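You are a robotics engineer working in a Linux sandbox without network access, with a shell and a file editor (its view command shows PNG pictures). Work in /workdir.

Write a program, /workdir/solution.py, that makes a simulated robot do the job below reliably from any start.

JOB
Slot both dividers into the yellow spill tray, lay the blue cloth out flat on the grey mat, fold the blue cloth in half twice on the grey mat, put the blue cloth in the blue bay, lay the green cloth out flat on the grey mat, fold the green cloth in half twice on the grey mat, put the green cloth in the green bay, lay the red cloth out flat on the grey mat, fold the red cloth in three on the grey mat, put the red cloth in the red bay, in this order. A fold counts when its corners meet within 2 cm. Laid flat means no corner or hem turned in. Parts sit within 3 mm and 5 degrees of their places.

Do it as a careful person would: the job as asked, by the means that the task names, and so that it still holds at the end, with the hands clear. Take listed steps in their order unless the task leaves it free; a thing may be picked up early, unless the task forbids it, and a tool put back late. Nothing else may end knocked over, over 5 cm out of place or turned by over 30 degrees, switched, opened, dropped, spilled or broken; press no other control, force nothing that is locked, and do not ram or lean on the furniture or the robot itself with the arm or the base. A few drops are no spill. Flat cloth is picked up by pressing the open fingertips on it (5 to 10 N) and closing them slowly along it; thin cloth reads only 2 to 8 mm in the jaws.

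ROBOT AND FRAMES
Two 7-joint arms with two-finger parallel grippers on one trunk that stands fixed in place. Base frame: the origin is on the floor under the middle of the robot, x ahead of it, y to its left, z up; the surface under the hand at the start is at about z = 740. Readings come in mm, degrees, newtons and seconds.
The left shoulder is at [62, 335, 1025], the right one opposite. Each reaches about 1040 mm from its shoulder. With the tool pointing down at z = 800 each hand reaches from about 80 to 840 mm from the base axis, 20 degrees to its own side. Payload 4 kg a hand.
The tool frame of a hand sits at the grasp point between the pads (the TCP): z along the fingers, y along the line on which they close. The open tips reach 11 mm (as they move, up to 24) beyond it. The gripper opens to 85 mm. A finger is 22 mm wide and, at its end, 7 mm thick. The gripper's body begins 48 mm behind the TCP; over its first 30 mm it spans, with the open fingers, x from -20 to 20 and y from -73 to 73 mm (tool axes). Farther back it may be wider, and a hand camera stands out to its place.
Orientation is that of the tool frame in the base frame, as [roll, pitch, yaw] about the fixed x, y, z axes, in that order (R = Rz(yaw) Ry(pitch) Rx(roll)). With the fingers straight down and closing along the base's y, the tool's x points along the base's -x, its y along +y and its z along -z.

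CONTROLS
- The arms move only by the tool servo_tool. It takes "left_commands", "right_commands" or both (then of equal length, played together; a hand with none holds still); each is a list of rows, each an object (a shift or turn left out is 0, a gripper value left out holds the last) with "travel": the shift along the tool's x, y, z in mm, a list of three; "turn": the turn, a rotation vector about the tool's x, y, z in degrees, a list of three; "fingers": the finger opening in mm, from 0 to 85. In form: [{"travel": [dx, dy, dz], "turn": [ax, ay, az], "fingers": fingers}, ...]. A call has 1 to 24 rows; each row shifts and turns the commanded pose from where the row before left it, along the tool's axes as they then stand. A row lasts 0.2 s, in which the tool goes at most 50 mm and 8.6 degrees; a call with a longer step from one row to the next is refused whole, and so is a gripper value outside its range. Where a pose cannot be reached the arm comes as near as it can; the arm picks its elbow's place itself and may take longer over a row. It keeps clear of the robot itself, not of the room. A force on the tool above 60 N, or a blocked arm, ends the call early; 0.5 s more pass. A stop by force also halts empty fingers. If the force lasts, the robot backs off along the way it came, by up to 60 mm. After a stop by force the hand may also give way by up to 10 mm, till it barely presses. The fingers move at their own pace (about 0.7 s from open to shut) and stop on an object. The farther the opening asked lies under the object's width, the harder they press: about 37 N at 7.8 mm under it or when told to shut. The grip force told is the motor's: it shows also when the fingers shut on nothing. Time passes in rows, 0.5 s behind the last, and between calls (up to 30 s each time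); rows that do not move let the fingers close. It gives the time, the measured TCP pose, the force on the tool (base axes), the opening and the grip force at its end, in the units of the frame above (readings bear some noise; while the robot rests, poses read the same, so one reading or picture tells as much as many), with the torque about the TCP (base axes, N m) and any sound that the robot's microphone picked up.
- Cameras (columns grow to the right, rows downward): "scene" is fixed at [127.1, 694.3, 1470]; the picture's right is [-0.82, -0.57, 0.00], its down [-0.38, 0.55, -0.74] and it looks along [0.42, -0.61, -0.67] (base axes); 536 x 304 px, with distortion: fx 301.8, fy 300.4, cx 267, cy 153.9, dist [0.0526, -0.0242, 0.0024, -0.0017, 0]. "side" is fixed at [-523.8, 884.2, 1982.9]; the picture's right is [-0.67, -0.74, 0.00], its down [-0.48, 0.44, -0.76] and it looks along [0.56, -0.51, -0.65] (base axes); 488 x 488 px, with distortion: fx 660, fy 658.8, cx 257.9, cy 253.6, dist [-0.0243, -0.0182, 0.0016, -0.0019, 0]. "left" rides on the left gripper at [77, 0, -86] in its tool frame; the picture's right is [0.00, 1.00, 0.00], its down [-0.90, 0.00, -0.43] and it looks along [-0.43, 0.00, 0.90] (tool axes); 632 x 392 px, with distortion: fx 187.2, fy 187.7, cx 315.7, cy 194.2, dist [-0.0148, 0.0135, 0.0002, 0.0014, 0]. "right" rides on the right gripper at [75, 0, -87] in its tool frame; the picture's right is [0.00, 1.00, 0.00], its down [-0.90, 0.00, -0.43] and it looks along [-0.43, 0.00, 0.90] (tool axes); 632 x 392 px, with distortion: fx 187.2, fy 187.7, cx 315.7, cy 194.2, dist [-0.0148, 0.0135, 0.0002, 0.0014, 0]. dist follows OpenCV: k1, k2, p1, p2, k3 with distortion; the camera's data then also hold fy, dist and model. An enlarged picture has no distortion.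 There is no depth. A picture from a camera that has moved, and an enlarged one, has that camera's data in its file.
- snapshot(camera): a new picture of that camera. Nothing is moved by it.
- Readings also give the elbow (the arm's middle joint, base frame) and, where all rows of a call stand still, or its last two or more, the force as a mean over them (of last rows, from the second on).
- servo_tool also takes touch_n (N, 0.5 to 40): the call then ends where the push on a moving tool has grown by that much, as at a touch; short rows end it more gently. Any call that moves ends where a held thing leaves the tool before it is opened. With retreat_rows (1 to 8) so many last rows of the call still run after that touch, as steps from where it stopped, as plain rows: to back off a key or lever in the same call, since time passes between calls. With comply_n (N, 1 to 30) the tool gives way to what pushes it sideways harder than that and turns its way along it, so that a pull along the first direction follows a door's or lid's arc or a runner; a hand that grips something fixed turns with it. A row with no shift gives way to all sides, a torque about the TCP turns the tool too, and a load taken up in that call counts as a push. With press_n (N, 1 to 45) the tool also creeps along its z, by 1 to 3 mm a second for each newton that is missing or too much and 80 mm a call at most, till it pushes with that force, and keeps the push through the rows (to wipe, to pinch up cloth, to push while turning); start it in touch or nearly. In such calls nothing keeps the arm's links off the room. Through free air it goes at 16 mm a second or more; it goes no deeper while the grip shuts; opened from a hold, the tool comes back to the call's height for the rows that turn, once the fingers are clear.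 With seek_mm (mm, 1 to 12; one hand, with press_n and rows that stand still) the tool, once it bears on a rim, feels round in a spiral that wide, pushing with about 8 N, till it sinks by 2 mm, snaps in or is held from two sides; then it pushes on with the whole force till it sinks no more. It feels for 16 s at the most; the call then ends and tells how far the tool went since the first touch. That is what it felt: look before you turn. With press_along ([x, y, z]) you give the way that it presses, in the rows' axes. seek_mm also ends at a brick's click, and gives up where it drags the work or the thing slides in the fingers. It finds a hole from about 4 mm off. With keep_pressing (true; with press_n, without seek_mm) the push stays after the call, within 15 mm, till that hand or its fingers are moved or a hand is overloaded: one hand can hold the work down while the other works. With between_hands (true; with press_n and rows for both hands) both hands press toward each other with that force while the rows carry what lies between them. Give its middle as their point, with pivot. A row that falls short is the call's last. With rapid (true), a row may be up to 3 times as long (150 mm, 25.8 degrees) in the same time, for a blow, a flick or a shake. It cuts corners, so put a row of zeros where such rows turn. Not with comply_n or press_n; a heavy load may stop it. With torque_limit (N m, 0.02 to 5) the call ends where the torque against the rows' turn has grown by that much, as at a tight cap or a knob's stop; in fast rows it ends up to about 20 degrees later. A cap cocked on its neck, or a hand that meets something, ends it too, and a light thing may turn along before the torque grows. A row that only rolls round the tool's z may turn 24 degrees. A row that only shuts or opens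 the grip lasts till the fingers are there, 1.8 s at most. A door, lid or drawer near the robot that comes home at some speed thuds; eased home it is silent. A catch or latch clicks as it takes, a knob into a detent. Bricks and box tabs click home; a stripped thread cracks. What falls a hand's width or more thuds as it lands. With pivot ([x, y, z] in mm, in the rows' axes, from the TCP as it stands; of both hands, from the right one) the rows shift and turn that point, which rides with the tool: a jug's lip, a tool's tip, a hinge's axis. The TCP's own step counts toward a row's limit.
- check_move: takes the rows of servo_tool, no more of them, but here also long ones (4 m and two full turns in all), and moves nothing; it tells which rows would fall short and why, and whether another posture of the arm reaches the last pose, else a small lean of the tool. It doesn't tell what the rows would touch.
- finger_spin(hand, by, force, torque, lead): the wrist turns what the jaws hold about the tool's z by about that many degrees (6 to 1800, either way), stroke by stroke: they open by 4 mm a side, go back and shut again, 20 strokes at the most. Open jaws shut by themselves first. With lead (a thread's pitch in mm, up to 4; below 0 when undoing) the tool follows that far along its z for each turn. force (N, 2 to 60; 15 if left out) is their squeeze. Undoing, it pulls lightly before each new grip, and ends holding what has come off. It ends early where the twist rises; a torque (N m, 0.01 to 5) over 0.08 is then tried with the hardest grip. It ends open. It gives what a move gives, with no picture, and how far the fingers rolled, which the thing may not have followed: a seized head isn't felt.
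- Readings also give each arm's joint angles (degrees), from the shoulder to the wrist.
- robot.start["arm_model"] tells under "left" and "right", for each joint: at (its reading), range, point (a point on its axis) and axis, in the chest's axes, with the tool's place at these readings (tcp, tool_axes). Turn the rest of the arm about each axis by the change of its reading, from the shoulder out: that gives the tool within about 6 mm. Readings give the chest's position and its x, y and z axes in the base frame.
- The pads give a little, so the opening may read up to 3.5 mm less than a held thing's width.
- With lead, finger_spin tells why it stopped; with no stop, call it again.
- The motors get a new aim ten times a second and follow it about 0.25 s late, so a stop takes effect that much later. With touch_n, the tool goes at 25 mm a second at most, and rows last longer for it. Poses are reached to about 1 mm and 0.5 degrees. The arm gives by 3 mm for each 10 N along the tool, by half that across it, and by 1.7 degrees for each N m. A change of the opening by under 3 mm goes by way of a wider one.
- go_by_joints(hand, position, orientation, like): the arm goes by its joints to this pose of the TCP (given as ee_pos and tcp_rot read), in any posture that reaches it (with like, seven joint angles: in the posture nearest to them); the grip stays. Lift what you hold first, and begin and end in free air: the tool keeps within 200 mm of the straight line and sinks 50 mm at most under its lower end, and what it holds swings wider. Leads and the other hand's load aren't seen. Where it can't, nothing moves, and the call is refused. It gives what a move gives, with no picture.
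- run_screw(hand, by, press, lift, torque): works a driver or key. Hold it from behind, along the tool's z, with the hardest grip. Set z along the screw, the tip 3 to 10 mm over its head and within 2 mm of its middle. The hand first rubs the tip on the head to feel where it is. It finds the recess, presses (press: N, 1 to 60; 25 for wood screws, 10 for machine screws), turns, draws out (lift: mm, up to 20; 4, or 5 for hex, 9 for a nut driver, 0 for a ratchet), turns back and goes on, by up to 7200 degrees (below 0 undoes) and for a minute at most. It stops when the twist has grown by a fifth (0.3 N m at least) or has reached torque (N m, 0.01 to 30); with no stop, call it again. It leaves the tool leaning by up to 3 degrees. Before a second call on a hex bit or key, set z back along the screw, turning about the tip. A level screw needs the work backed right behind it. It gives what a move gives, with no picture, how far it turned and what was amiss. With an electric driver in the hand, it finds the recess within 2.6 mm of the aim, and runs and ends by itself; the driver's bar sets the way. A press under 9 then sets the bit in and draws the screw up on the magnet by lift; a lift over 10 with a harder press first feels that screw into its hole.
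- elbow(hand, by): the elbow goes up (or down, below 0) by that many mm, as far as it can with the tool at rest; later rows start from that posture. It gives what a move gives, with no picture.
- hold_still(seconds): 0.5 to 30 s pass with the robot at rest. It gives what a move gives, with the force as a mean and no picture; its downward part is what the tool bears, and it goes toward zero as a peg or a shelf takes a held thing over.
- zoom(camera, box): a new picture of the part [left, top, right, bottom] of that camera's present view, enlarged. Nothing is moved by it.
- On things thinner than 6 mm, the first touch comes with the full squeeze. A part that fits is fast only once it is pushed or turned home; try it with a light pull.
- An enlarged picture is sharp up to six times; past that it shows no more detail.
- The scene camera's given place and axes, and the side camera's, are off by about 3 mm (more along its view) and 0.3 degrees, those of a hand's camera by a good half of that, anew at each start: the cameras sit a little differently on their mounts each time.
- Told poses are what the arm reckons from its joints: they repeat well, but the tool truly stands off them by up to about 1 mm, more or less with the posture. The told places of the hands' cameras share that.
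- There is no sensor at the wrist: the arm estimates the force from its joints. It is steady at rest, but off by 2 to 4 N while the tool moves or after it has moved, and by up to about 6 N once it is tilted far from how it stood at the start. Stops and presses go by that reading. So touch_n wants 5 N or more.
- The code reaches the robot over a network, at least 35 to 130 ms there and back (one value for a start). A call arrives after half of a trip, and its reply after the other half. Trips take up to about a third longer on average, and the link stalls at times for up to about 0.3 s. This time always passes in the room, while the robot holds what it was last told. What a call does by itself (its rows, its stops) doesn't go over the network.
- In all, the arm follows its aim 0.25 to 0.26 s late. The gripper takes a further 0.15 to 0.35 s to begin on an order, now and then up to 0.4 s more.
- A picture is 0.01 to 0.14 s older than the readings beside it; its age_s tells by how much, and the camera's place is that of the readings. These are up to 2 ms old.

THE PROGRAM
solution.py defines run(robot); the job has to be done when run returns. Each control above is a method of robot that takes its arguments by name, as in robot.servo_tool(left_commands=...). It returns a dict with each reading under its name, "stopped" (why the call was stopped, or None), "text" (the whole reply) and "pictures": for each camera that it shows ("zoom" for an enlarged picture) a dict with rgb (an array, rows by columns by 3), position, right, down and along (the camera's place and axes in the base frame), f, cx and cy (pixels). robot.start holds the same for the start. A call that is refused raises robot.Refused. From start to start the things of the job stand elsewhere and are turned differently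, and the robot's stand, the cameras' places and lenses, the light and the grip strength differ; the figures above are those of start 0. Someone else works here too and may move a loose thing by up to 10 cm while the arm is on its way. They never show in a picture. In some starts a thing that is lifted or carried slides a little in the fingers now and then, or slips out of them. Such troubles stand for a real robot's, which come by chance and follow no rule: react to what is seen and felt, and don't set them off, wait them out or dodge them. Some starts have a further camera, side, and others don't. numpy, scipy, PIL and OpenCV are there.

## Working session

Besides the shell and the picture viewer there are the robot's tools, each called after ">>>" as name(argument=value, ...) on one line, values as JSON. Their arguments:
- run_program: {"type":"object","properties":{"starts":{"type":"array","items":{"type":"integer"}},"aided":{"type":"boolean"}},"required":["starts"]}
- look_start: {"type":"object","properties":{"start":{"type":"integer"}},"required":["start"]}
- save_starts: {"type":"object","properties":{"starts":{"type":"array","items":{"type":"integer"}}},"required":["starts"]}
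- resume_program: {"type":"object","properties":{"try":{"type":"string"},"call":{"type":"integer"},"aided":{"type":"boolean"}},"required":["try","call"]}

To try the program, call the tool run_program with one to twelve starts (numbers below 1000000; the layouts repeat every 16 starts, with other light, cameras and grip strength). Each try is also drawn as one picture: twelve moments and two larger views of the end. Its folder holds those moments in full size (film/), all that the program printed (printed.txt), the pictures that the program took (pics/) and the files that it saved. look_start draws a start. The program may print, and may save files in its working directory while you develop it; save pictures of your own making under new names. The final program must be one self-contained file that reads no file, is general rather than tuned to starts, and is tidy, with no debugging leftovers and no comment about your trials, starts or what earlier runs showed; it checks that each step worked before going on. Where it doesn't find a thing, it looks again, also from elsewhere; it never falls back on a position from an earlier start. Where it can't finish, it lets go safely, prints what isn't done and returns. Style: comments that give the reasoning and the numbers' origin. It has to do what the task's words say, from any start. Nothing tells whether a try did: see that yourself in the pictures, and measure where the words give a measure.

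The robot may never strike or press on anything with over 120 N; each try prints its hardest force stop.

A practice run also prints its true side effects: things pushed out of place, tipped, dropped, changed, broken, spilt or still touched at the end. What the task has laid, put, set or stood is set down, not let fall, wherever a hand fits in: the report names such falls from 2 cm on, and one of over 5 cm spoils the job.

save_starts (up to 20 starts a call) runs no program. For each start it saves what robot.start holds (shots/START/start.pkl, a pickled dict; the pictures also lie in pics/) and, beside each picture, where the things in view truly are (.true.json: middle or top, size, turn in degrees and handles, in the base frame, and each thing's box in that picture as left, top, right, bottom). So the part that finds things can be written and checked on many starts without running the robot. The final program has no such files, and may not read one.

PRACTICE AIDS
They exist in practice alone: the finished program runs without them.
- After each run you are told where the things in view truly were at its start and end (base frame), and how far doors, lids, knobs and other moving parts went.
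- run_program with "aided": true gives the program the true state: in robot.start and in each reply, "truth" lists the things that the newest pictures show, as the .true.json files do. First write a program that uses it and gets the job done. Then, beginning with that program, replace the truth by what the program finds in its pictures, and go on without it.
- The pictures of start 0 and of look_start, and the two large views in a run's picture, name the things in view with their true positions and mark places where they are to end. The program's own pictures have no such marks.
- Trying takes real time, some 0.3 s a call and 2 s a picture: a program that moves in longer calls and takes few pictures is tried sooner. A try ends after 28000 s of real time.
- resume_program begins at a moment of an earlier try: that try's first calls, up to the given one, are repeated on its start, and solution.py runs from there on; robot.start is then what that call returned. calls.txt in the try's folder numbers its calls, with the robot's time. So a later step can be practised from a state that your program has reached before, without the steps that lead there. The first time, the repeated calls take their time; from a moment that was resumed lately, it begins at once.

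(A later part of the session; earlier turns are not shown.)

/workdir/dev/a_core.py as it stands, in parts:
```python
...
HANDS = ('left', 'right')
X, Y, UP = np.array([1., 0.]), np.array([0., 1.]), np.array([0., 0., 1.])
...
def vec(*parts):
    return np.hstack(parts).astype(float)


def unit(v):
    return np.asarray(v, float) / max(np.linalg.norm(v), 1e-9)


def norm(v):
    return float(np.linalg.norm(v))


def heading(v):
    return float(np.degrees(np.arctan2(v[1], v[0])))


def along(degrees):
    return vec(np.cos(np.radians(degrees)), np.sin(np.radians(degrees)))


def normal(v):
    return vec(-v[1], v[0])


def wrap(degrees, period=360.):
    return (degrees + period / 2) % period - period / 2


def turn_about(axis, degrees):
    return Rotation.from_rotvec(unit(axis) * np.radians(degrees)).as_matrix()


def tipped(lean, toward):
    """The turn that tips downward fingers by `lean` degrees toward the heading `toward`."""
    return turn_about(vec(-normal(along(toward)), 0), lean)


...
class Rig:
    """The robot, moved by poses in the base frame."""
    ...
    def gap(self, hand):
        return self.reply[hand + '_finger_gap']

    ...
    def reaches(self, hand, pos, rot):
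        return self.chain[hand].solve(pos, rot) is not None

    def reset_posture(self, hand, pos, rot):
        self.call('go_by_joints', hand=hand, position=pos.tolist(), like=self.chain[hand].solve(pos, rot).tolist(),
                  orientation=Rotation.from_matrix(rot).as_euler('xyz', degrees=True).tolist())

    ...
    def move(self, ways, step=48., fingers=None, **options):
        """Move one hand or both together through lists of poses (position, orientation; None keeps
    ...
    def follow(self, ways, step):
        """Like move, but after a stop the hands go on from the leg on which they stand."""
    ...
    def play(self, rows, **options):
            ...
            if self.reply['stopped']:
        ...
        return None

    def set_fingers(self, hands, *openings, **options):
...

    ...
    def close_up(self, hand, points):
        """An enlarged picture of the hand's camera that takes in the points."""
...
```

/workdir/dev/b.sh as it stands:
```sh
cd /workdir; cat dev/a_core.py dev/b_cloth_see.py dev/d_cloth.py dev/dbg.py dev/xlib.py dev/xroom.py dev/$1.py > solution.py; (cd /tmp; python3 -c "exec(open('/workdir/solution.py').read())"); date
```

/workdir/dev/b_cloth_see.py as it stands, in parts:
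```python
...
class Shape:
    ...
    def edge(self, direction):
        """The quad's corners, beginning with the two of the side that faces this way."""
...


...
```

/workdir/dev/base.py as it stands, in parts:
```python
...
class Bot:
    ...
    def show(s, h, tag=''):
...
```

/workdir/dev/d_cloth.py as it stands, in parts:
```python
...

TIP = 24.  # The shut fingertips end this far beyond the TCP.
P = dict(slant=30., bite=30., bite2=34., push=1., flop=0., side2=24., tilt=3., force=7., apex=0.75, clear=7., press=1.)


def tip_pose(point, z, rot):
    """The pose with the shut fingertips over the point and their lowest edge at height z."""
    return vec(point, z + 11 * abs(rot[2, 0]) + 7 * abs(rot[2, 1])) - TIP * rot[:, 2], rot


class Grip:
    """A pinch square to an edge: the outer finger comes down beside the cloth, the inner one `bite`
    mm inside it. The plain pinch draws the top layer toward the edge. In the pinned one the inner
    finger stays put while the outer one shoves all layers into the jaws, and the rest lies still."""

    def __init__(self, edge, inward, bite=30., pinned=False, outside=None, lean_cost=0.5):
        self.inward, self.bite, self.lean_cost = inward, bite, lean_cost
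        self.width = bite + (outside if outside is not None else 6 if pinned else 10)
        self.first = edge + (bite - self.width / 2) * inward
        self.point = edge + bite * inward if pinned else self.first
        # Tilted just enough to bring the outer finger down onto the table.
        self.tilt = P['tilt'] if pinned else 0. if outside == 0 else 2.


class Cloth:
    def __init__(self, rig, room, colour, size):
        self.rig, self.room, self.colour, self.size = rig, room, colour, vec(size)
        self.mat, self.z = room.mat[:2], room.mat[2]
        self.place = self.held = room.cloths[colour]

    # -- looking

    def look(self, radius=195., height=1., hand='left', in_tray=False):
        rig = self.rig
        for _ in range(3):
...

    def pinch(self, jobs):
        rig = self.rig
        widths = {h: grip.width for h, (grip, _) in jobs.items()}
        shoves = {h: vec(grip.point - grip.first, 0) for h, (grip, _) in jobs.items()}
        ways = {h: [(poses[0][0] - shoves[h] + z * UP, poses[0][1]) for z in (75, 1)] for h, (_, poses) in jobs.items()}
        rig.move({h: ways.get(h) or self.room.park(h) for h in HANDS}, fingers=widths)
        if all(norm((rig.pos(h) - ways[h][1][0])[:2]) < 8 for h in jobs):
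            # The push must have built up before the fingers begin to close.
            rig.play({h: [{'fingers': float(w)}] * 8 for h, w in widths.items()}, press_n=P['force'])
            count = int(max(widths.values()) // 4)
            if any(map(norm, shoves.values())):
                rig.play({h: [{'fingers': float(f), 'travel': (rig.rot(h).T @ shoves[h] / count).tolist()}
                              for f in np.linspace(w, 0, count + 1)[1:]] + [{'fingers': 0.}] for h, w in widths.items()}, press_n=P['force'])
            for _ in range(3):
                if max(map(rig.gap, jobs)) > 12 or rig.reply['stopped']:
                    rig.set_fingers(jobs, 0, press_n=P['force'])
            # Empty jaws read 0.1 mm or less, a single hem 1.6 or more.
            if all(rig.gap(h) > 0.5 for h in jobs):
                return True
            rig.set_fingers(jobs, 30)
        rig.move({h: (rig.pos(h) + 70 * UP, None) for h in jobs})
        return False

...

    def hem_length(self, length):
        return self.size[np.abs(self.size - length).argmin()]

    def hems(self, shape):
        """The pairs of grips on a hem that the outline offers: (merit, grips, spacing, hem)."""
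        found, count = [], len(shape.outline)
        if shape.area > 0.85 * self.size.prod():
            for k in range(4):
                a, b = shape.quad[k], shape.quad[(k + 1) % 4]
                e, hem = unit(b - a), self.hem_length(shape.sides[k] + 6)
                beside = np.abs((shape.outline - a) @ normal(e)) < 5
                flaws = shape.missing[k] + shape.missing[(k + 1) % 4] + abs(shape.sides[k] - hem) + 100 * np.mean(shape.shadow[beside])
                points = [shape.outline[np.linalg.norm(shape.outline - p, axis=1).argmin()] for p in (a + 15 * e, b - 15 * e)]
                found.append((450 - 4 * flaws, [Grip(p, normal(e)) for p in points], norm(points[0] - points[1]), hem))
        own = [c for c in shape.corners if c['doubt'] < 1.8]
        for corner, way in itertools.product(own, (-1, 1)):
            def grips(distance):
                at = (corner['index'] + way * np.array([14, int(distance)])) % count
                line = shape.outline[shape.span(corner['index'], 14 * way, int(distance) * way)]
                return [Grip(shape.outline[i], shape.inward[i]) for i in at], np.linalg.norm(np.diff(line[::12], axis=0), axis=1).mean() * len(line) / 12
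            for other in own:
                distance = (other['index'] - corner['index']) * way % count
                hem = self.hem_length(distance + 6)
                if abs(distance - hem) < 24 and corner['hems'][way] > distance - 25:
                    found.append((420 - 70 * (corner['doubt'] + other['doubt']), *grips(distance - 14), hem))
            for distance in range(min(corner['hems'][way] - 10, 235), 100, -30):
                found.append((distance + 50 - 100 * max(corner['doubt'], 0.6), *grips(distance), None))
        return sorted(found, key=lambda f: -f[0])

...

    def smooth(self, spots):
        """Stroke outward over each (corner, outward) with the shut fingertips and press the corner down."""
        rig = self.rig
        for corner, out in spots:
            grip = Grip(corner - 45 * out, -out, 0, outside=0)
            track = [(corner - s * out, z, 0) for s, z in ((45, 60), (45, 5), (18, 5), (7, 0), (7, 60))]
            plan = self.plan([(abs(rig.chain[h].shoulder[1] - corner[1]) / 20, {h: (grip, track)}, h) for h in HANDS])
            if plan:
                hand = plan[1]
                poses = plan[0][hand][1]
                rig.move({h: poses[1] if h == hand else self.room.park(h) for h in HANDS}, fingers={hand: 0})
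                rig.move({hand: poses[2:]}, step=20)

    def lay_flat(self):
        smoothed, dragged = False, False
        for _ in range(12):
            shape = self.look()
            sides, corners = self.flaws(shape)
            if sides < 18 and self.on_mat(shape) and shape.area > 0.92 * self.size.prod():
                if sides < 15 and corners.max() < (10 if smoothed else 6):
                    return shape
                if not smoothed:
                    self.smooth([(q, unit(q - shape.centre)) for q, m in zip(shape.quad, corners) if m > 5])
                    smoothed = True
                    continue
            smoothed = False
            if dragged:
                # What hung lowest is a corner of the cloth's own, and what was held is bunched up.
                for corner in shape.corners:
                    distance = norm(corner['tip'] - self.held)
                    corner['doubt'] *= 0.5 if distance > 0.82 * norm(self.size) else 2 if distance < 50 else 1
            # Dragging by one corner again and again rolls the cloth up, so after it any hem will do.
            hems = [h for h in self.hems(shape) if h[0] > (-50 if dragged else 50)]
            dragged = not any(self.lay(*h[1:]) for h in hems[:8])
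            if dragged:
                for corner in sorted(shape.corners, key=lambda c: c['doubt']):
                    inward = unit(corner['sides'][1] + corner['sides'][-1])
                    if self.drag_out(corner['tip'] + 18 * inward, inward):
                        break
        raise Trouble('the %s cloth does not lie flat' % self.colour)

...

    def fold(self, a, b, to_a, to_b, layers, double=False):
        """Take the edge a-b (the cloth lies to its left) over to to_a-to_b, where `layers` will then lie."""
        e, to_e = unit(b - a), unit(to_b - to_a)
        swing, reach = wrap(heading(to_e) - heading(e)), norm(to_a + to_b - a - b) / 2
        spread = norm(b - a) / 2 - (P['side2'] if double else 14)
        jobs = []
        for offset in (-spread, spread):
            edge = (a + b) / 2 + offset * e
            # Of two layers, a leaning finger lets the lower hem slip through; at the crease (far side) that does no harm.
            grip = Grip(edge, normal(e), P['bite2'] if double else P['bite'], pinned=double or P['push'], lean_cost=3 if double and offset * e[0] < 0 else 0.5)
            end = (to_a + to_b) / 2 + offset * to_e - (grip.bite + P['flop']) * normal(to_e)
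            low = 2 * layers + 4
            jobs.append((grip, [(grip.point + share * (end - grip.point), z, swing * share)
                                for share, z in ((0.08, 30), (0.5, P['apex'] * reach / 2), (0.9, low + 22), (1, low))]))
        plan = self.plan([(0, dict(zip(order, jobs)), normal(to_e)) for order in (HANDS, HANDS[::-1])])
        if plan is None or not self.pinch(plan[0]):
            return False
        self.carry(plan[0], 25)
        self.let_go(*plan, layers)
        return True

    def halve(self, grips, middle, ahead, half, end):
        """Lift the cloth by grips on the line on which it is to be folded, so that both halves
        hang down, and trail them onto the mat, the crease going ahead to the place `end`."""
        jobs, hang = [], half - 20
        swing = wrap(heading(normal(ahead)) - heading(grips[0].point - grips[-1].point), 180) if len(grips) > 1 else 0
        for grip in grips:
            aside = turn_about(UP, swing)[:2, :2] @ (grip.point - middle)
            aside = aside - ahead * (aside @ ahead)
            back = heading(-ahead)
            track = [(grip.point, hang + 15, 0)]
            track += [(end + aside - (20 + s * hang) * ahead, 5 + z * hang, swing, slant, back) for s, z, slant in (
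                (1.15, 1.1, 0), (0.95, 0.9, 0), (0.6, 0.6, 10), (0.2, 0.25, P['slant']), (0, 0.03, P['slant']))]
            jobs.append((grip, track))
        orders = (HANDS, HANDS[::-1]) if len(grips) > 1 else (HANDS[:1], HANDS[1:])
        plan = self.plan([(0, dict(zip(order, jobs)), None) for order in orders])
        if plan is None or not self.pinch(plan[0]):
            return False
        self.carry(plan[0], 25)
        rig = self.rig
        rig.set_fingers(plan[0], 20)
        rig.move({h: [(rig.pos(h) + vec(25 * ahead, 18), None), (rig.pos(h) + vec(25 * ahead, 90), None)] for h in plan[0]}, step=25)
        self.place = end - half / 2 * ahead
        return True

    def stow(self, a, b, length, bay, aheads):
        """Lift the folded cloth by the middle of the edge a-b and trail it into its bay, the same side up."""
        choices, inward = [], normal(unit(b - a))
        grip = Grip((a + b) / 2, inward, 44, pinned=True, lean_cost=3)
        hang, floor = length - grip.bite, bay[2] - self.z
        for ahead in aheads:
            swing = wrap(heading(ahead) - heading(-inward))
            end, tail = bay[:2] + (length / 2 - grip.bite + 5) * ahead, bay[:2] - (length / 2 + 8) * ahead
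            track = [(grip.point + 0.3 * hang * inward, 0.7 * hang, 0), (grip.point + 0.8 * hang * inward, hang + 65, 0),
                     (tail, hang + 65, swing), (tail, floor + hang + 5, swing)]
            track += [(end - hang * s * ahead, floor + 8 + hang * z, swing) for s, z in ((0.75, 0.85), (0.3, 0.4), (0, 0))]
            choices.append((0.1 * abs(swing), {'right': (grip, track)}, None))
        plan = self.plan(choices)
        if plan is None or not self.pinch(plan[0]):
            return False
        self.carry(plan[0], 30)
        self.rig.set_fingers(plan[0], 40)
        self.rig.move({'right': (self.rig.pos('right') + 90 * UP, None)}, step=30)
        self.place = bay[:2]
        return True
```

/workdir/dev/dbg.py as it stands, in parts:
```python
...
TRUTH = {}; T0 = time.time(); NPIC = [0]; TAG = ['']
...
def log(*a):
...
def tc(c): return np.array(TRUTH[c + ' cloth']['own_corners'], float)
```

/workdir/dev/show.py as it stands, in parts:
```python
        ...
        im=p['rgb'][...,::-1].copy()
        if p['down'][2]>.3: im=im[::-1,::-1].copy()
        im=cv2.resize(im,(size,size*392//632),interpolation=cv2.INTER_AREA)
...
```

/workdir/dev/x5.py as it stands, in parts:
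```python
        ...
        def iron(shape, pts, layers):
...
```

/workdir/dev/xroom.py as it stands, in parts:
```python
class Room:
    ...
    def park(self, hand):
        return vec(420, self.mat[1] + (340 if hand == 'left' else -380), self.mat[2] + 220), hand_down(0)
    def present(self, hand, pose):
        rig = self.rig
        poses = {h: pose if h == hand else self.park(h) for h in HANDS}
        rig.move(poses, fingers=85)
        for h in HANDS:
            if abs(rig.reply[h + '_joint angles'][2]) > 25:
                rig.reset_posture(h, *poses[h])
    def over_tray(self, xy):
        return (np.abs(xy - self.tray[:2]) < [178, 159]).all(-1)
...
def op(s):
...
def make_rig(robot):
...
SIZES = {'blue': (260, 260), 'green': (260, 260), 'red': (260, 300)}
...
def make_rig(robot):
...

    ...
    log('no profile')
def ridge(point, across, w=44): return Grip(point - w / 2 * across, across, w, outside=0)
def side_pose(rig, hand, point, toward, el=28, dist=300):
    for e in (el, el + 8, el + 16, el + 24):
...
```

```bash
cd /workdir && python3 - <<'E'
s=open('dev/d_cloth.py').read()
a=s.index('TIP = 24.'); b=s.index('class Cloth:')
s=s[:a]+'''TIP = 24.  # The shut fingertips end this far beyond the TCP.
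P = dict(bite=38., held=32., side1=14., side2=22., tilt=3., force=7., apex=0.75, spread_tilt=4., pin=13., slant=30.)


def tip_pose(point, z, rot):
    """The pose with the shut fingertips over the point and their lowest edge at height z."""
    return vec(point, z + 11 * abs(rot[2, 0]) + 7 * abs(rot[2, 1])) - TIP * rot[:, 2], rot


class Grip:
    """A pinch: the open jaws come down with their middle at `first` and shut at `point`, along
    `inward`. With a tilt, the finger on the side away from `inward` is the lower one."""

    def __init__(self, first, point, inward, width, tilt=0., lean_cost=0.5):
        self.first, self.point, self.inward, self.width = first, point, inward, width
        self.tilt, self.lean_cost = tilt, lean_cost


def pleat(point, across):
    """Both fingers on the cloth. The crease that this leaves runs into the cloth and lies down again."""
    return Grip(point, point, across, 38.)


def hem_grip(edge, inward, pinned=False, bite=None, lean_cost=0.5):
    """A pinch square to an edge, with the outer finger on the table beside it. The plain one draws
    the top layer toward the edge. In the pinned one the inner finger stays put while the outer
    one shoves all layers into the jaws, and the rest of the cloth lies still."""
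    bite = bite or P['bite']
    first = edge + (bite - 8) / 2 * inward
    return Grip(first, edge + bite * inward if pinned else first, inward, bite + 8, P['tilt'] if pinned else 2., lean_cost)


'''+s[b:]
a=s.index('    def pinch(self'); b=s.index('    def hem_length(')
s=s[:a]+'''    def work_jaws(self, jobs, start, end, shifts, force):
        """With the fingertips pressed on the cloth, go from one opening to another while the hands shift."""
        rig = self.rig
        # The push must have built up before the fingers begin to move.
        rig.play({h: [{'fingers': float(start[h])}] * 8 for h in jobs}, press_n=force)
        for _ in range(4):
            left = {h: (end - rig.gap(h)) / (end - start[h]) for h in jobs}
            count = max(int(max(abs(end - rig.gap(h)) for h in jobs) // 4), 1)
            rows = {h: [{'fingers': float(f), 'travel': (rig.rot(h).T @ vec(shifts[h], 0) * left[h] / count).tolist()}
                        for f in np.linspace(min(rig.gap(h), 85), end, count + 1)[1:]] * any(map(norm, shifts.values())) + [{'fingers': float(end)}]
                    for h in jobs}
            # A call may end early where cloth slips about between the fingers.
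            if not rig.play(rows, press_n=force):
                return

    def pinch(self, jobs):
        rig = self.rig
        widths = {h: grip.width for h, (grip, _) in jobs.items()}
        shoves = {h: grip.point - grip.first for h, (grip, _) in jobs.items()}
        firsts = {h: (poses[0][0] - vec(shoves[h], -1), poses[0][1]) for h, (_, poses) in jobs.items()}
        if self.room.approach(firsts, widths):
            self.work_jaws(jobs, widths, 0, shoves, P['force'])
            # Empty jaws read 0.1 mm or less, a single hem 1.6 or more.
            if all(rig.gap(h) > 0.5 for h in jobs):
                return True
            rig.set_fingers(jobs, 30)
        rig.move({h: (rig.pos(h) + 70 * UP, None) for h in jobs})
        return False

    def carry(self, jobs, step):
        """Follow the tracks to their ends even if a hand loses its hold, so that nothing is let fall."""
        self.rig.follow({h: poses[1:] for h, (_, poses) in jobs.items()}, step)

    def spread(self, rots, points, aheads, layers):
        """Turn out the hem that lies ahead of each point: one finger pins the cloth there while
        the jaws open, and the other one goes forward, low over the cloth."""
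        rig, ways = self.rig, {}
        for h, rot in rots.items():
            level = unit(vec(-normal(aheads[h]), 0) * (rot[:2, 2] @ -normal(aheads[h])) + rot[2, 2] * UP)
            closing = vec(aheads[h], 0) * np.sign(rot[:2, 1] @ aheads[h])
            rot = tipped(P['spread_tilt'], heading(aheads[h])) @ np.column_stack([np.cross(closing, level), closing, level])
            ways[h] = [tip_pose(points[h], self.z + 2 * layers + z, rot) for z in (30, 1)]
        rig.move({h: way[0] for h, way in ways.items()})
        rig.set_fingers(ways, 0)
        rig.move({h: way[1] for h, way in ways.items()}, step=25)
        self.work_jaws(ways, dict.fromkeys(ways, 0), 52, {h: 26 * aheads[h] for h in ways}, 5.)
        rig.move({h: (rig.pos(h) + 70 * UP, None) for h in ways})

    def let_go(self, jobs, ahead, layers):
        """Let the held hem fall forward and spread it, since it keeps the crease of the pinch."""
        rig = self.rig
        tips = {h: (rig.pos(h) + TIP * rig.rot(h)[:, 2])[:2] for h in jobs}
        rig.move({h: (rig.pos(h) + vec(12 * ahead, 0), None) for h in jobs}, step=3, fingers=28)
        rig.move({h: (rig.pos(h) + 28 * UP, None) for h in jobs})
        self.spread({h: rig.rot(h) for h in jobs}, {h: tips[h] - P['pin'] * ahead for h in jobs}, dict.fromkeys(jobs, ahead), layers)

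    # -- laying out

    def drag_out(self, point, across):
        """Lift the cloth by one place till it hangs free, and trail it across the mat."""
        x, choices = np.clip(self.mat[0], 400, 450), []
        for turned, (hand, side) in itertools.product((0, 45, -45, 90), (('left', 1), ('right', -1))):
            grip = pleat(point, along(heading(across) + turned))
            swing = wrap(-heading(grip.inward), 180)
            path = ((330, norm(self.size)), (20, 90), (-120, 8)) if side > 0 else ((-190, norm(self.size) + 10), (60, 100), (200, 8))
            track = [(point, 150, 0)] + [(vec(x, self.mat[1] + y), z, swing) for y, z in path]
            choices.append((abs(turned) / 2 + 40 * (side < 0), {hand: (grip, track)}, None))
        plan = self.plan(choices)
        if plan is None:
            return False
        if self.pinch(plan[0]):
            self.carry(plan[0], 42)
            hand = next(iter(plan[0]))
            self.rig.set_fingers([hand], 40)
            self.rig.move({hand: (self.rig.pos(hand) + 75 * UP, None)})
            self.place, self.held = self.mat + 45 * Y, self.rig.pos(hand)[:2]
        return True

    def lay(self, grips, spacing, hem):
        """Lift the cloth by two places of a hem, the first at a corner and the second `spacing` mm
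        along it, and trail it onto the mat. `hem` is the hem's length if both are at corners.
        The cloth is turned over by this, so that the pinched hem ends on top, where it can be spread."""
        choices, e = [], unit(grips[1].point - grips[0].point)
        inward = normal(e) * np.sign(normal(e) @ (grips[0].inward + grips[1].inward))
        for (ahead, cost), order, turns in itertools.product(((-Y, 0), (X, 8), (-X, 16)), (HANDS, HANDS[::-1]), (0, 1)):
            swing = wrap(heading(ahead) - heading(inward))
            swing -= turns * 360 * np.sign(swing)
            # The mat is longer along y, and so the cloth is to lie.
            wide, deep = self.size[::-1] if ahead[0] else self.size
            if abs(swing) > 190 or (hem and hem != wide):
                continue
            onward = turn_about(UP, swing)[:2, :2] @ e
            first = self.mat - (spacing if hem else wide - 28) / 2 * onward
            hang = (self.size.sum() - hem if hem else np.hypot(self.size.max(), self.size.max() - spacing)) - 25
            back, end = (185 if ahead[0] else 240), deep / 2 - P['held']
            jobs, middle = {}, (grips[0].point + grips[1].point) / 2
            for h, grip, line in zip(order, grips, (first, first + spacing * onward)):
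                # Half way to the mat, the hem has made half of its swing.
                halfway = (middle + first + spacing / 2 * onward - back * ahead) / 2 + turn_about(UP, swing / 2)[:2, :2] @ (grip.point - middle)
                twist = wrap(heading(inward) - heading(grip.inward))
                jobs[h] = grip, [(grip.point, 140, 0), (halfway, hang + 30, (swing + twist) / 2)] + [
                    (line + s * ahead, z, swing + twist) for s, z in (
                        (-back, hang + 30), (20 - back, hang - 5), (end - 70, 50), (end - 30, 20), (end, 5))]
            choices.append((0.1 * abs(swing) + cost * (2 if self.size[0] != self.size[1] else 1), jobs, ahead))
        plan = self.plan(choices)
        if plan is None:
            return False
        if self.pinch(plan[0]):
            self.carry(plan[0], 42)
            self.let_go(*plan, 1)
            self.place, self.ahead = self.mat, plan[1]
        return True

'''+s[b:]
s=s.replace("[Grip(p, normal(e)) for p in points]","[hem_grip(p, normal(e)) for p in points]").replace("[Grip(shape.outline[i], shape.inward[i]) for i in at]","[hem_grip(shape.outline[i], shape.inward[i]) for i in at]")
a=s.index('    def smooth(self'); b=s.index('    def lay_flat(')
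s=s[:a]+'''    def smooth(self, spots):
        """Spread each of the (corner, outward) with the hand that is nearer."""
        for corner, out in spots:
            grip = pleat(corner - 50 * out, out)
            plan = self.plan([(abs(self.rig.chain[h].shoulder[1] - corner[1]) / 20, {h: (grip, [(corner - 24 * out, 5, 0)])}, h) for h in HANDS])
            if plan:
                hand = plan[1]
                pos, rot = plan[0][hand][1][0]
                if self.room.approach({hand: (pos + 35 * UP, rot)}, {hand: 0}):
                    self.spread({hand: rot}, {hand: grip.point}, {hand: out}, 1)

'''+s[b:]
s=s.replace('''                    inward = unit(corner['sides'][1] + corner['sides'][-1])
                    if self.drag_out(corner['tip'] + 18 * inward, inward):
''','''                    way = max((-1, 1), key=corner['hems'].get)
                    at = (corner['index'] + 48 * way) % len(shape.outline)
                    if self.drag_out(shape.outline[at] + 14 * shape.inward[at], normal(shape.inward[at])):
''')
s=s.replace("self.place = self.held = room.cloths[colour]","self.place = self.held = room.cloths[colour]\n        self.ahead = X")
s=s.replace('''(P['side2'] if double else 14)''','''(P['side2'] if double else P['side1'])''')
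s=s.replace('''grip = Grip(edge, normal(e), P['bite2'] if double else P['bite'], pinned=double or P['push'], lean_cost=3 if double and offset * e[0] < 0 else 0.5)
            end = (to_a + to_b) / 2 + offset * to_e - (grip.bite + P['flop']) * normal(to_e)''','''grip = hem_grip(edge, normal(e), True, lean_cost=3 if double is not None and offset * e @ double > 0 else 0.5)
            end = (to_a + to_b) / 2 + offset * to_e - P['held'] * normal(to_e)''')
s=s.replace("def fold(self, a, b, to_a, to_b, layers, double=False):","def fold(self, a, b, to_a, to_b, layers, double=None):").replace("(P['side2'] if double else P['side1'])","(P['side1'] if double is None else P['side2'])")
a=s.index('    def halve(self'); b=s.index('    def stow(')
open('dev/old_halve.py','w').write(s[a:b])
s=s[:a]+s[b:]
s=s.replace('''grip = Grip((a + b) / 2, inward, 44, pinned=True, lean_cost=3)
        hang, floor = length - grip.bite, bay[2] - self.z''','''grip = hem_grip((a + b) / 2, inward, True, lean_cost=3)
        hang, floor = length - P['held'], bay[2] - self.z''').replace("(length / 2 - grip.bite + 5)","(length / 2 - P['held'] + 5)")
open('dev/d_cloth.py','w').write(s)

s=open('dev/xroom.py').read()
a=s.index('    def present('); b=s.index('    def over_tray')
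s=s[:a]+'''    def travel(self, poses, fingers):
        rig = self.rig
        poses = {h: poses.get(h) or self.park(h) for h in HANDS}
        ways = {h: [pose] for h, pose in poses.items()}
        # Hands that are close together part before they turn, and turn before they come together.
        ends = [{h: (rig.pos(h), rig.rot(h)) for h in HANDS}, poses]
        for k, end in enumerate(ends):
            between = (end['left'][0] - end['right'][0])[:2]
            extra = unit(unit(between) + 0.5 * Y) * max(260 - norm(between), 0) / 2
            if norm(extra) > 20:
                for h, side in zip(HANDS, (1, -1)):
                    ways[h].insert(-1, (end[h][0] + vec(side * extra, 30), end[h][1]))
        return rig.move(ways, fingers=fingers)
    def present(self, hand, pose):
        rig = self.rig
        poses = {h: pose if h == hand else self.park(h) for h in HANDS}
        self.travel(poses, {hand: 60})
        for h in HANDS:
            if abs(rig.reply[h + '_joint angles'][2]) > 25:
                try: rig.reset_posture(h, *poses[h])
                except rig.robot.Refused: log('REFUSED')
    def approach(self, poses, fingers):
        rig = self.rig
        self.travel({h: (vec(pos[:2], max(pos[2], self.mat[2] + 95)), rot) for h, (pos, rot) in poses.items()}, fingers)
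        if any(norm((rig.pos(h) - pos)[:2]) > 8 for h, (pos, _) in poses.items()):
            return False
        rig.move(poses)
        return all(norm((rig.pos(h) - pos)[:2]) < 8 for h, (pos, _) in poses.items())
'''+s[b:]
s=s.replace("def ridge(point, across, w=44): return Grip(point - w / 2 * across, across, w, outside=0)\n","")
s+='''
CUR = ['blue']
_call2 = Rig.call
def call3(self, control, **kw):
    r = _call2(self, control, **kw)
    if control == 'servo_tool' and CUR[0] and CUR[0] + ' cloth' in TRUTH: log('   K', tc(CUR[0]).astype(int).tolist())
    return r
Rig.call = call3
def profiles(rig, room, s, views, tag):
    """dev: low views of the lying cloth from the left/right"""
    for hand, toward in views:
        pts = s.outline; edge = pts[(pts @ along(toward)).argmin()]
        point = vec(s.centre + along(toward) * ((edge - s.centre) @ along(toward)), 748)
        try: pose = side_pose(rig, hand, point, toward, el=22, dist=280)
        except Trouble: continue
        room.travel({hand: (pose[0] + 60 * UP, pose[1])}, {hand: 85}); rig.move({hand: pose})
        old = TAG[0]; TAG[0] = tag; r = np.ptp(pts @ normal(along(toward))) / 2 + 8
        rig.close_up(hand, np.array([point + k * vec(r * normal(along(toward)), 15) for k in (1, -1)])); TAG[0] = old
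        rig.move({hand: (pose[0] + 100 * UP, None)})
'''
open('dev/xroom.py','w').write(s)
E
cat > dev/x13.py <<'E'
def run(robot):
    rig = make_rig(robot); room = Room(rig)
    C = Cloth(rig, room, 'blue', SIZES['blue']); C.place = C.mat
    s = C.look()
    Q = s.edge(X); op('fold1'); C.fold(Q[0], Q[1], Q[3], Q[2], 2); s = C.look(radius=170, height=3)
    profiles(rig, room, s, [('left', -90)], 'p1')
    Q = s.edge(-Y); op('fold2'); C.fold(Q[0], Q[1], Q[3], Q[2], 4, -X); s = C.look(radius=150, height=5)
    profiles(rig, room, s, [('left', -90), ('left', 0)], 'p2')
E
bash dev/b.sh x13; python3 dev/fake.py 1 runs/020_start1/p025.pkl runs/020_start1/p034.pkl; grep -E "PLAN|prof|zoom" /tmp/fake_start1/log.txt | cut -c1-140
```

```text
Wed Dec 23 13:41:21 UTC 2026
   0 #4 zoom left 
   2 PLAN [('right', 3), ('left', 3)]
   2 #19 zoom left fold1
   3 #22 zoom left p1
   4 PLAN [('left', 3), ('right', 24)]
   4 #40 zoom left fold2
   5 #43 zoom left p2
   5 #48 zoom left p2
```

>>> resume_program(try="020_start1", call=25, aided=true)

```text
start 1: the program ran to its end; ended at 162 s after 37 calls; force stops 0; side effects: none; picture: runs/026_start1/film.png
truly, at the start (base frame, mm): long divider middle [771.0, -281.0, 765.0], turned -108.0 degrees; short divider middle [729.0, -267.0, 765.0], turned -108.0 degrees; blue cloth middle [445.0, 393.0, 754.0], its own corners [[407.0, 454.0, 741.0], [381.0, 362.0, 741.0], [520.0, 265.0, 746.0], [518.0, 496.0, 741.0]], 48% lying open; grey mat top [475.0, 10.0, 741.0], turned -90.0 degrees; blue bay top [419.0, -272.0, 744.0], turned -90.0 degrees; green cloth middle [697.0, 333.0, 754.0], its own corners [[696.0, 364.0, 741.0], [770.0, 334.0, 741.0], [719.0, 409.0, 769.0], [597.0, 367.0, 741.0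]], 27% lying open; green bay top [590.0, -272.0, 744.0], turned -90.0 degrees; red cloth middle [757.0, 106.0, 757.0], its own corners [[735.0, 132.0, 741.0], [772.0, -6.0, 742.0], [715.0, 162.0, 759.0], [721.0, 220.0, 741.0]], 23% lying open; red bay top [505.0, -424.0, 744.0], turned -90.0 degrees; spill tray middle [505.0, -340.0, 757.0], turned -90.0 degrees; divider stand middle [750.0, -274.0, 748.0], turned -108.0 degrees
truly, at the end (base frame, mm): long divider middle [771.0, -281.0, 765.0], turned -108.0 degrees; short divider middle [729.0, -267.0, 765.0], turned -108.0 degrees; blue cloth middle [408.0, 3.0, 744.0], its own corners [[352.0, 130.0, 749.0], [348.0, -124.0, 751.0], [346.0, -125.0, 749.0], [351.0, 133.0, 748.0]], 52% lying open; grey mat top [475.0, 10.0, 741.0], turned -90.0 degrees; blue bay top [419.0, -272.0, 744.0], turned -90.0 degrees; green cloth middle [697.0, 333.0, 754.0], its own corners [[696.0, 364.0, 741.0], [770.0, 334.0, 741.0], [719.0, 409.0, 769.0], [597.0, 367.0, 741.0]], 27% lying open; green bay top [590.0, -272.0, 744.0], turned -90.0 degrees; red cloth middle [757.0, 106.0, 757.0], its own corners [[735.0, 132.0, 741.0], [772.0, -6.0, 742.0], [715.0, 162.0, 759.0], [721.0, 220.0, 741.0]], 23% lying open; red bay top [505.0, -424.0, 744.0], turned -90.0 degrees; spill tray middle [505.0, -340.0, 757.0], turned -90.0 degrees; divider stand middle [750.0, -274.0, 748.0], turned -108.0 degrees
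```

```bash
cd /workdir && cat > dev/k.py <<'E'
import sys,re,glob,json,numpy as np
# compact trace: hand tips and true corners whenever they change
d=sys.argv[1] if len(sys.argv)>1 and sys.argv[1] else sorted(glob.glob('runs/*'))[-1]; pat=sys.argv[2] if len(sys.argv)>2 else ''
last=None; line=''; on=not pat
for l in open(d+'/log.txt'):
    l=l[5:].strip()
    if l.startswith('OP'): on=bool(re.match(pat,l[3:]))
    if l.startswith('K '):
        K=np.array(json.loads(l[2:])); K[:,2]-=741
        if on and (last is None or abs(K-last).max()>1 or '!!' in line): print(line,'>',' '.join('%d,%d,%d'%tuple(k) if last is None or abs(k-j).max()>1 else '=' for k,j in zip(K,K if last is None else last)))
        if last is None or abs(K-last).max()>1: last=K
    elif l.startswith('#') and 'zoom' not in l:
        line=l.split()[0]+(' P' if 'press_n' in l else '')+''.join(' %s%d,%d,%d/%s'%(h,*np.round(np.array(p.split(),float)-[0,0,765]),g) for h,p,g in re.findall(r'([LR]) p=\[([^\]]*)\].*?gap=([\d.]+)',l))+(' !!'+l.split('!!')[1][:60] if '!!' in l else '')
    elif on and l.startswith(('OP','SEEN','PLAN')): print(l[:110])
E
python3 dev/k.py; d=$(ls -d runs/* | tail -1); RAW=1 python3 dev/show.py 3 500 $(ls $d/p*.pkl | tail -n +2)
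```

```text
#1 L429,11,287/59.5 R420,-370,196/85.1 > 597,135,13 598,-120,12 354,-125,14 354,133,13
SEEN 66455 [259. 258. 258. 258.] [4. 5. 1. 1.] [[346, 137], [346, -123], [604, -120], [604, 138]]
OP fold1
PLAN [('right', 3), ('left', 3)]
#6 P L570,124,1/1.9 R572,-106,1/2.6 > 570,135,12 571,-119,12 = 356,133,13
#7 L376,123,6/1.9 R374,-108,5/2.6 > 375,134,17 373,-121,16 352,-124,14 359,133,14
#8 L364,123,6/28.2 R361,-108,5/28.5 > 356,130,9 363,-121,12 345,-125,5 352,133,9
#9 L364,124,35/28.2 R362,-109,33/28.5 > = 359,-122,15 347,-125,10 =
#14 P L364,123,0/52.5 R360,-108,1/51.8 > 353,130,10 349,-124,9 346,-125,7 352,133,8
#15 L362,123,68/51.8 R361,-108,71/51.8 > 352,130,8 = = =
SEEN 33259 [126. 261. 129. 260.] [1. 1. 3. 0.] [[345, -124], [472, -125], [479, 136], [350, 136]]
OP fold2
PLAN [('right', 3), ('left', 24)]
#22 L532,-69,103/46.1 R292,-147,102/46.1 !! left hand out of reach, approached as far as the arm can: r > = = = =
#25 L506,-78,167/60.2 R312,-143,171/46.1 !! left hand out of reach, approached as far as the arm can: r > = = = =
SEEN 33018 [122. 262. 131. 257.] [0. 3. 6. 1.] [[352, -123], [474, -125], [480, 137], [349, 134]]
```

View /tmp/m.png

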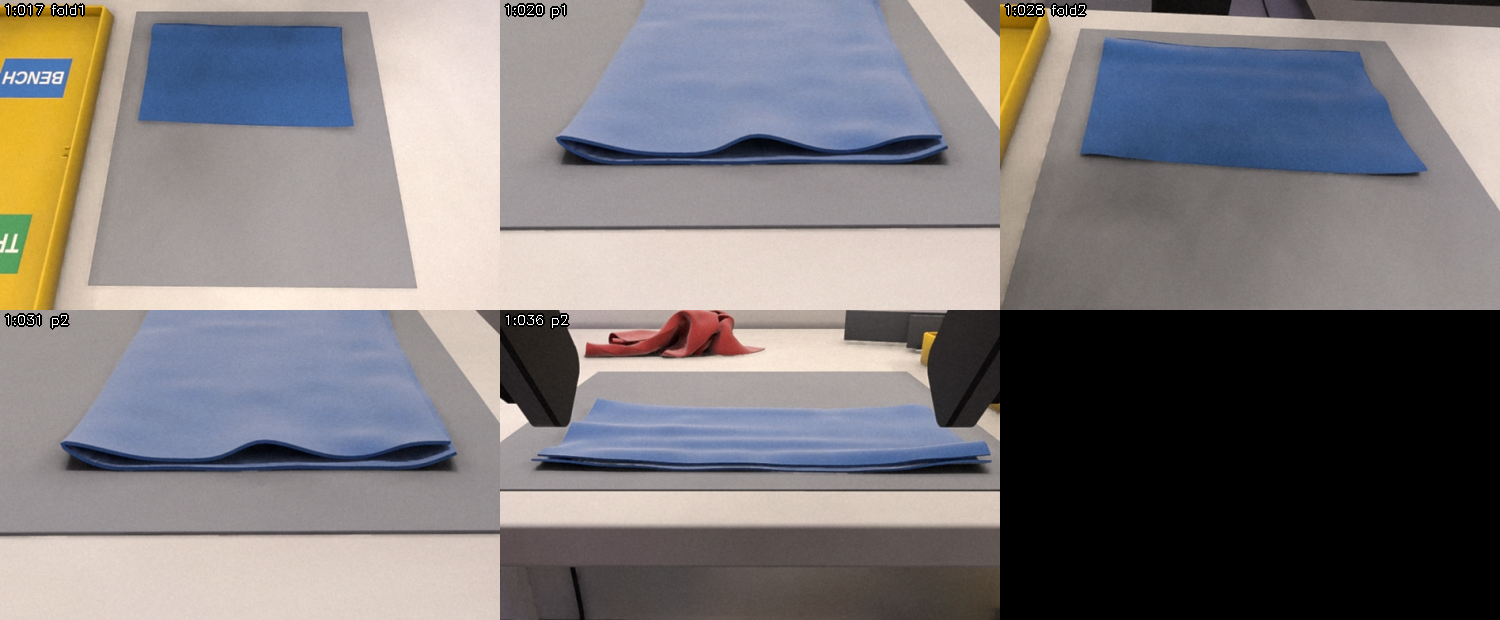

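```bash
cd /workdir && python3 - <<'E'
s=open('dev/xroom.py').read()
a=s.index("            extra = unit(unit(between)"); b=s.index("        return rig.move(ways, fingers=fingers)")
s=s[:a]+'''            if norm(between) < 200:
                for h, side in zip(HANDS, (1, -1)):
                    pos, rot = end[h]
                    places = [pos + vec(side * (a * unit(between) + b * Y), 20) for a, b in ((50, 50), (25, 70), (0, 70), (0, 0))]
                    ways[h].insert(-1, (next((p for p in places if rig.reaches(h, p, rot)), pos), rot))
'''+s[b:]
open('dev/xroom.py','w').write(s)
s=open('dev/show.py').read()
s=s.replace("if p['down'][2]>.3:","if p['down'][2]>.7:")
open('dev/show.py','w').write(s)
E
cat > dev/x13.py <<'E'
def run(robot):
    rig = make_rig(robot); room = Room(rig)
    C = Cloth(rig, room, 'blue', SIZES['blue']); C.place = C.mat - 65 * X
    s = C.look(radius=170, height=3)
    Q = s.edge(-Y); op('fold2'); C.fold(Q[0], Q[1], Q[3], Q[2], 4, -X); s = C.look(radius=150, height=5)
    profiles(rig, room, s, [('left', -90), ('left', 0)], 'p2')
    Q = s.edge(-Y); op('stow'); C.stow(Q[0], Q[1], norm(Q[2] - Q[1]), vec(TRUTH['blue bay']['top']), [-Y, X, -X, Y])
    C.look(hand='right', in_tray=True, radius=120, height=8)
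E
bash dev/b.sh x13; python3 dev/fake.py 1 runs/026_start1/p017.pkl runs/026_start1/p017.pkl  runs/026_start1/p017.pkl; grep -E "PLAN|prof|zoom" /tmp/fake_start1/log.txt | cut -c1-140; sed -n 42p runs/026_start1/calls.txt
```

```text
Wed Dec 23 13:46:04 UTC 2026
   0 #4 zoom left 
   3 PLAN [('right', 3), ('left', 24)]
   3 #21 zoom left fold2
   4 #24 zoom left p2
   4 #29 zoom left p2
   5 PLAN [('right', 3)]
   5 #40 zoom right stow
42 117.7 s zoom
```

>>> resume_program(try="026_start1", call=42, aided=true)

```text
start 1: the program ran to its end; ended at 197 s after 38 calls; force stops 0; side effects: none; picture: runs/027_start1/film.png
truly, at the start (base frame, mm): long divider middle [771.0, -281.0, 765.0], turned -108.0 degrees; short divider middle [729.0, -267.0, 765.0], turned -108.0 degrees; blue cloth middle [445.0, 393.0, 754.0], its own corners [[407.0, 454.0, 741.0], [381.0, 362.0, 741.0], [520.0, 265.0, 746.0], [518.0, 496.0, 741.0]], 48% lying open; grey mat top [475.0, 10.0, 741.0], turned -90.0 degrees; blue bay top [419.0, -272.0, 744.0], turned -90.0 degrees; green cloth middle [697.0, 333.0, 754.0], its own corners [[696.0, 364.0, 741.0], [770.0, 334.0, 741.0], [719.0, 409.0, 769.0], [597.0, 367.0, 741.0]], 27% lying open; green bay top [590.0, -272.0, 744.0], turned -90.0 degrees; red cloth middle [757.0, 106.0, 757.0], its own corners [[735.0, 132.0, 741.0], [772.0, -6.0, 742.0], [715.0, 162.0, 759.0], [721.0, 220.0, 741.0]], 23% lying open; red bay top [505.0, -424.0, 744.0], turned -90.0 degrees; spill tray middle [505.0, -340.0, 757.0], turned -90.0 degrees; divider stand middle [750.0, -274.0, 748.0], turned -108.0 degrees
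truly, at the end (base frame, mm): long divider middle [771.0, -281.0, 765.0], turned -108.0 degrees; short divider middle [729.0, -267.0, 765.0], turned -108.0 degrees; blue cloth middle [417.0, -269.0, 751.0], its own corners [[347.0, -232.0, 745.0], [349.0, -211.0, 758.0], [344.0, -226.0, 759.0], [366.0, -210.0, 746.0]], 25% lying open; grey mat top [475.0, 10.0, 741.0], turned -90.0 degrees; blue bay top [419.0, -272.0, 744.0], turned -90.0 degrees; green cloth middle [697.0, 333.0, 754.0], its own corners [[696.0, 364.0, 741.0], [770.0, 334.0, 741.0], [719.0, 409.0, 769.0], [597.0, 367.0, 741.0]], 27% lying open; green bay top [590.0, -272.0, 744.0], turned -90.0 degrees; red cloth middle [757.0, 106.0, 757.0], its own corners [[735.0, 132.0, 741.0], [772.0, -6.0, 742.0], [715.0, 162.0, 759.0], [721.0, 220.0, 741.0]], 23% lying open; red bay top [505.0, -424.0, 744.0], turned -90.0 degrees; spill tray middle [505.0, -340.0, 757.0], turned -90.0 degrees
```

```bash
cd /workdir; python3 dev/k.py; d=$(ls -d runs/* | tail -1); RAW=1 python3 dev/show.py 2 560 $(ls $d/p*.pkl | tail -n +2)
```

```text
#1 L362,11,289/60.2 R421,-369,196/51.8 > 352,130,8 348,-124,10 346,-125,8 351,133,7
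SEEN 33307 [126. 261. 129. 260.] [1. 1. 2. 1.] [[346, -124], [472, -125], [480, 136], [351, 135]]
OP fold2
PLAN [('right', 3), ('left', 24)]
#6 P L459,-112,1/46.4 R369,-111,-1/46.4 > = 348,-123,12 = =
#7 P L457,-92,3/4.8 R369,-91,3/7.0 > 355,127,8 348,-94,16 348,-101,3 354,132,7
#8 L465,107,11/3.8 R374,105,9/3.8 > 355,130,6 352,104,22 351,100,9 353,132,5
#9 L465,118,11/28.2 R373,117,9/28.2 > = 357,118,28 352,113,22 =
#10 L465,118,39/28.2 R374,117,38/28.2 > 355,129,3 354,141,17 351,118,21 353,132,1
#14 P L463,94,5/0.0 R374,92,4/0.0 > 355,129,5 = 352,116,22 353,132,4
#15 P L462,119,4/52.5 R374,118,2/52.8 > = 354,148,9 349,130,18 =
#16 L461,120,72/51.8 R373,117,69/52.5 > = 354,145,14 346,131,15 =
SEEN 17857 [130. 130. 137. 140.] [2. 1. 8. 7.] [[347, 13], [477, 15], [484, 145], [347, 153]]
OP stow
PLAN [('right', 3)]
#32 P R412,49,3/6.1 > = 352,146,13 = 352,130,1
#33 R419,-265,61/4.8 > 351,-221,4 352,-195,14 347,-206,11 367,-208,4
#34 R419,-308,8/5.1 > 348,-233,4 349,-214,19 345,-229,19 366,-211,7
#35 R419,-309,7/40.0 > = 349,-211,17 344,-226,18 366,-210,5
SEEN 15062 [122. 125. 114. 132.] [6. 5. 1. 7.] [[344, -212], [360, -332], [484, -314], [475, -200]]
```

View /tmp/m.png

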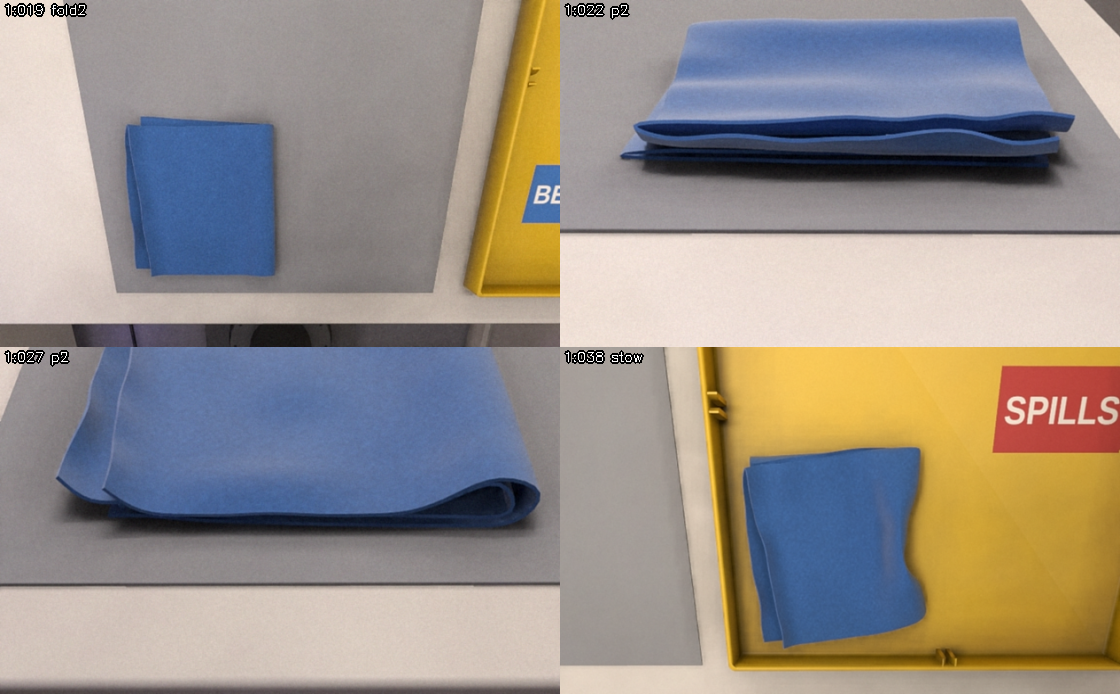

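```bash
cd /workdir && python3 - <<'E'
s=open('dev/d_cloth.py').read()
s=s.replace('''    def stow(self''','''    def iron(self, a, b, layers):
        """Press the crease a-b (the cloth lies to its left) sharp with the open fingertips, so that the layers keep their places."""
        e, rig = unit(b - a), self.rig
        points = [p + 7 * normal(e) for p in ([(a + b) / 2] if norm(b - a) < 200 else [a + 58 * e, b - 58 * e])]
        for point in points:
            grip = Grip(point, point, e, 80.)
            plan = self.plan([(norm(rig.pos(h)[:2] - point) / 20, {h: (grip, [])}, h) for h in HANDS])
            if plan:
                hand = plan[1]
                pos, rot = plan[0][hand][1][0]
                # Opened this wide, the fingers are 10 mm shorter.
                if self.room.approach({hand: (pos + (2 * layers - 5) * UP, rot)}, {hand: grip.width}):
                    rig.set_fingers([hand], *[grip.width] * 8, press_n=12)
                rig.move({hand: (rig.pos(hand) + 70 * UP, None)})

    def slide_in(self, a, b, length, bay):
        """Draw the folded cloth by the middle of its crease a-b over the tray's wall into the bay behind it."""
        grip = hem_grip((a + b) / 2, normal(unit(b - a)), True, bite=P['stow_bite'], lean_cost=3)
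        swing, wall = wrap(90 - heading(grip.inward)), bay[1] + 88
        end = bay[1] - length / 2 + P['stow_held']
        track = [(grip.point, 12, 0)] + [(vec(bay[0], y), z, swing, slant, 90) for y, z, slant in (
            (wall + 45, 40, 10), (wall + 10, 52, P['slant']), (wall - 40, 52, P['slant']), (end - 6, 42, P['slant'] / 2), (end - 6, 20, 0), (end, bay[2] - self.z + 9, 0))]
        plan = self.plan([(0, {'right': (grip, track)}, None)])
        if plan is None or not self.pinch(plan[0]):
            return False
        self.carry(plan[0], 25)
        self.rig.set_fingers(plan[0], 30)
        self.rig.move({'right': (self.rig.pos('right') + 90 * UP, None)}, step=30)
        self.place = bay[:2]
        return True

    def stow(self''')
s=s.replace("P = dict(","P = dict(stow_bite=38., stow_held=32., ")
open('dev/d_cloth.py','w').write(s)
E
cat > dev/x13.py <<'E'
def run(robot):
    rig = make_rig(robot); room = Room(rig)
    C = Cloth(rig, room, 'blue', SIZES['blue']); C.place = C.mat + vec(-65, 65)
    s = C.look(radius=150, height=5)
    Q = s.edge(-Y); op('iron'); C.iron(Q[0], Q[1], 4)
    s = C.look(radius=150, height=5)
    profiles(rig, room, s, [('left', 0)], 'p2')
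    Q = s.edge(-Y); op('stow'); C.slide_in(Q[0], Q[1], norm(Q[2] - Q[1]), vec(TRUTH['blue bay']['top']))
    C.look(hand='right', in_tray=True, radius=120, height=8)
E
bash dev/b.sh x13; python3 dev/fake.py 1 runs/027_start1/p019.pkl; grep -E "PLAN|prof|zoom" /tmp/fake_start1/log.txt | cut -c1-140; sed -n 61p runs/027_start1/calls.txt
```

```text
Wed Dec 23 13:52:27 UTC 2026
   0 #4 zoom left 
   1 PLAN [('left', 0)]
   1 #10 zoom left iron
   2 #13 zoom left p2
   2 PLAN [('right', 3)]
   2 #23 zoom right stow
   3 #25 zoom right stow
   3 #27 zoom right stow
61 155.5 s zoomTraceback (most recent call last):
  File "/workdir/dev/fake.py", line 32, in <module>
    G={}; exec(open('/workdir/solution.py').read(),G); G['run'](Fake(int(sys.argv[1]),['/workdir/'+p for p in sys.argv[2:]]))
                                                       ~~~~~~~~^^^^^^^^^^^^^^^^^^^^^^^^^^^^^^^^^^^^^^^^^^^^^^^^^^^^^^^^^^^^^^
  File "<string>", line 1009, in run
  File "<string>", line 925, in g
  File "<string>", line 494, in look
Trouble: the blue cloth is not to be seen
```

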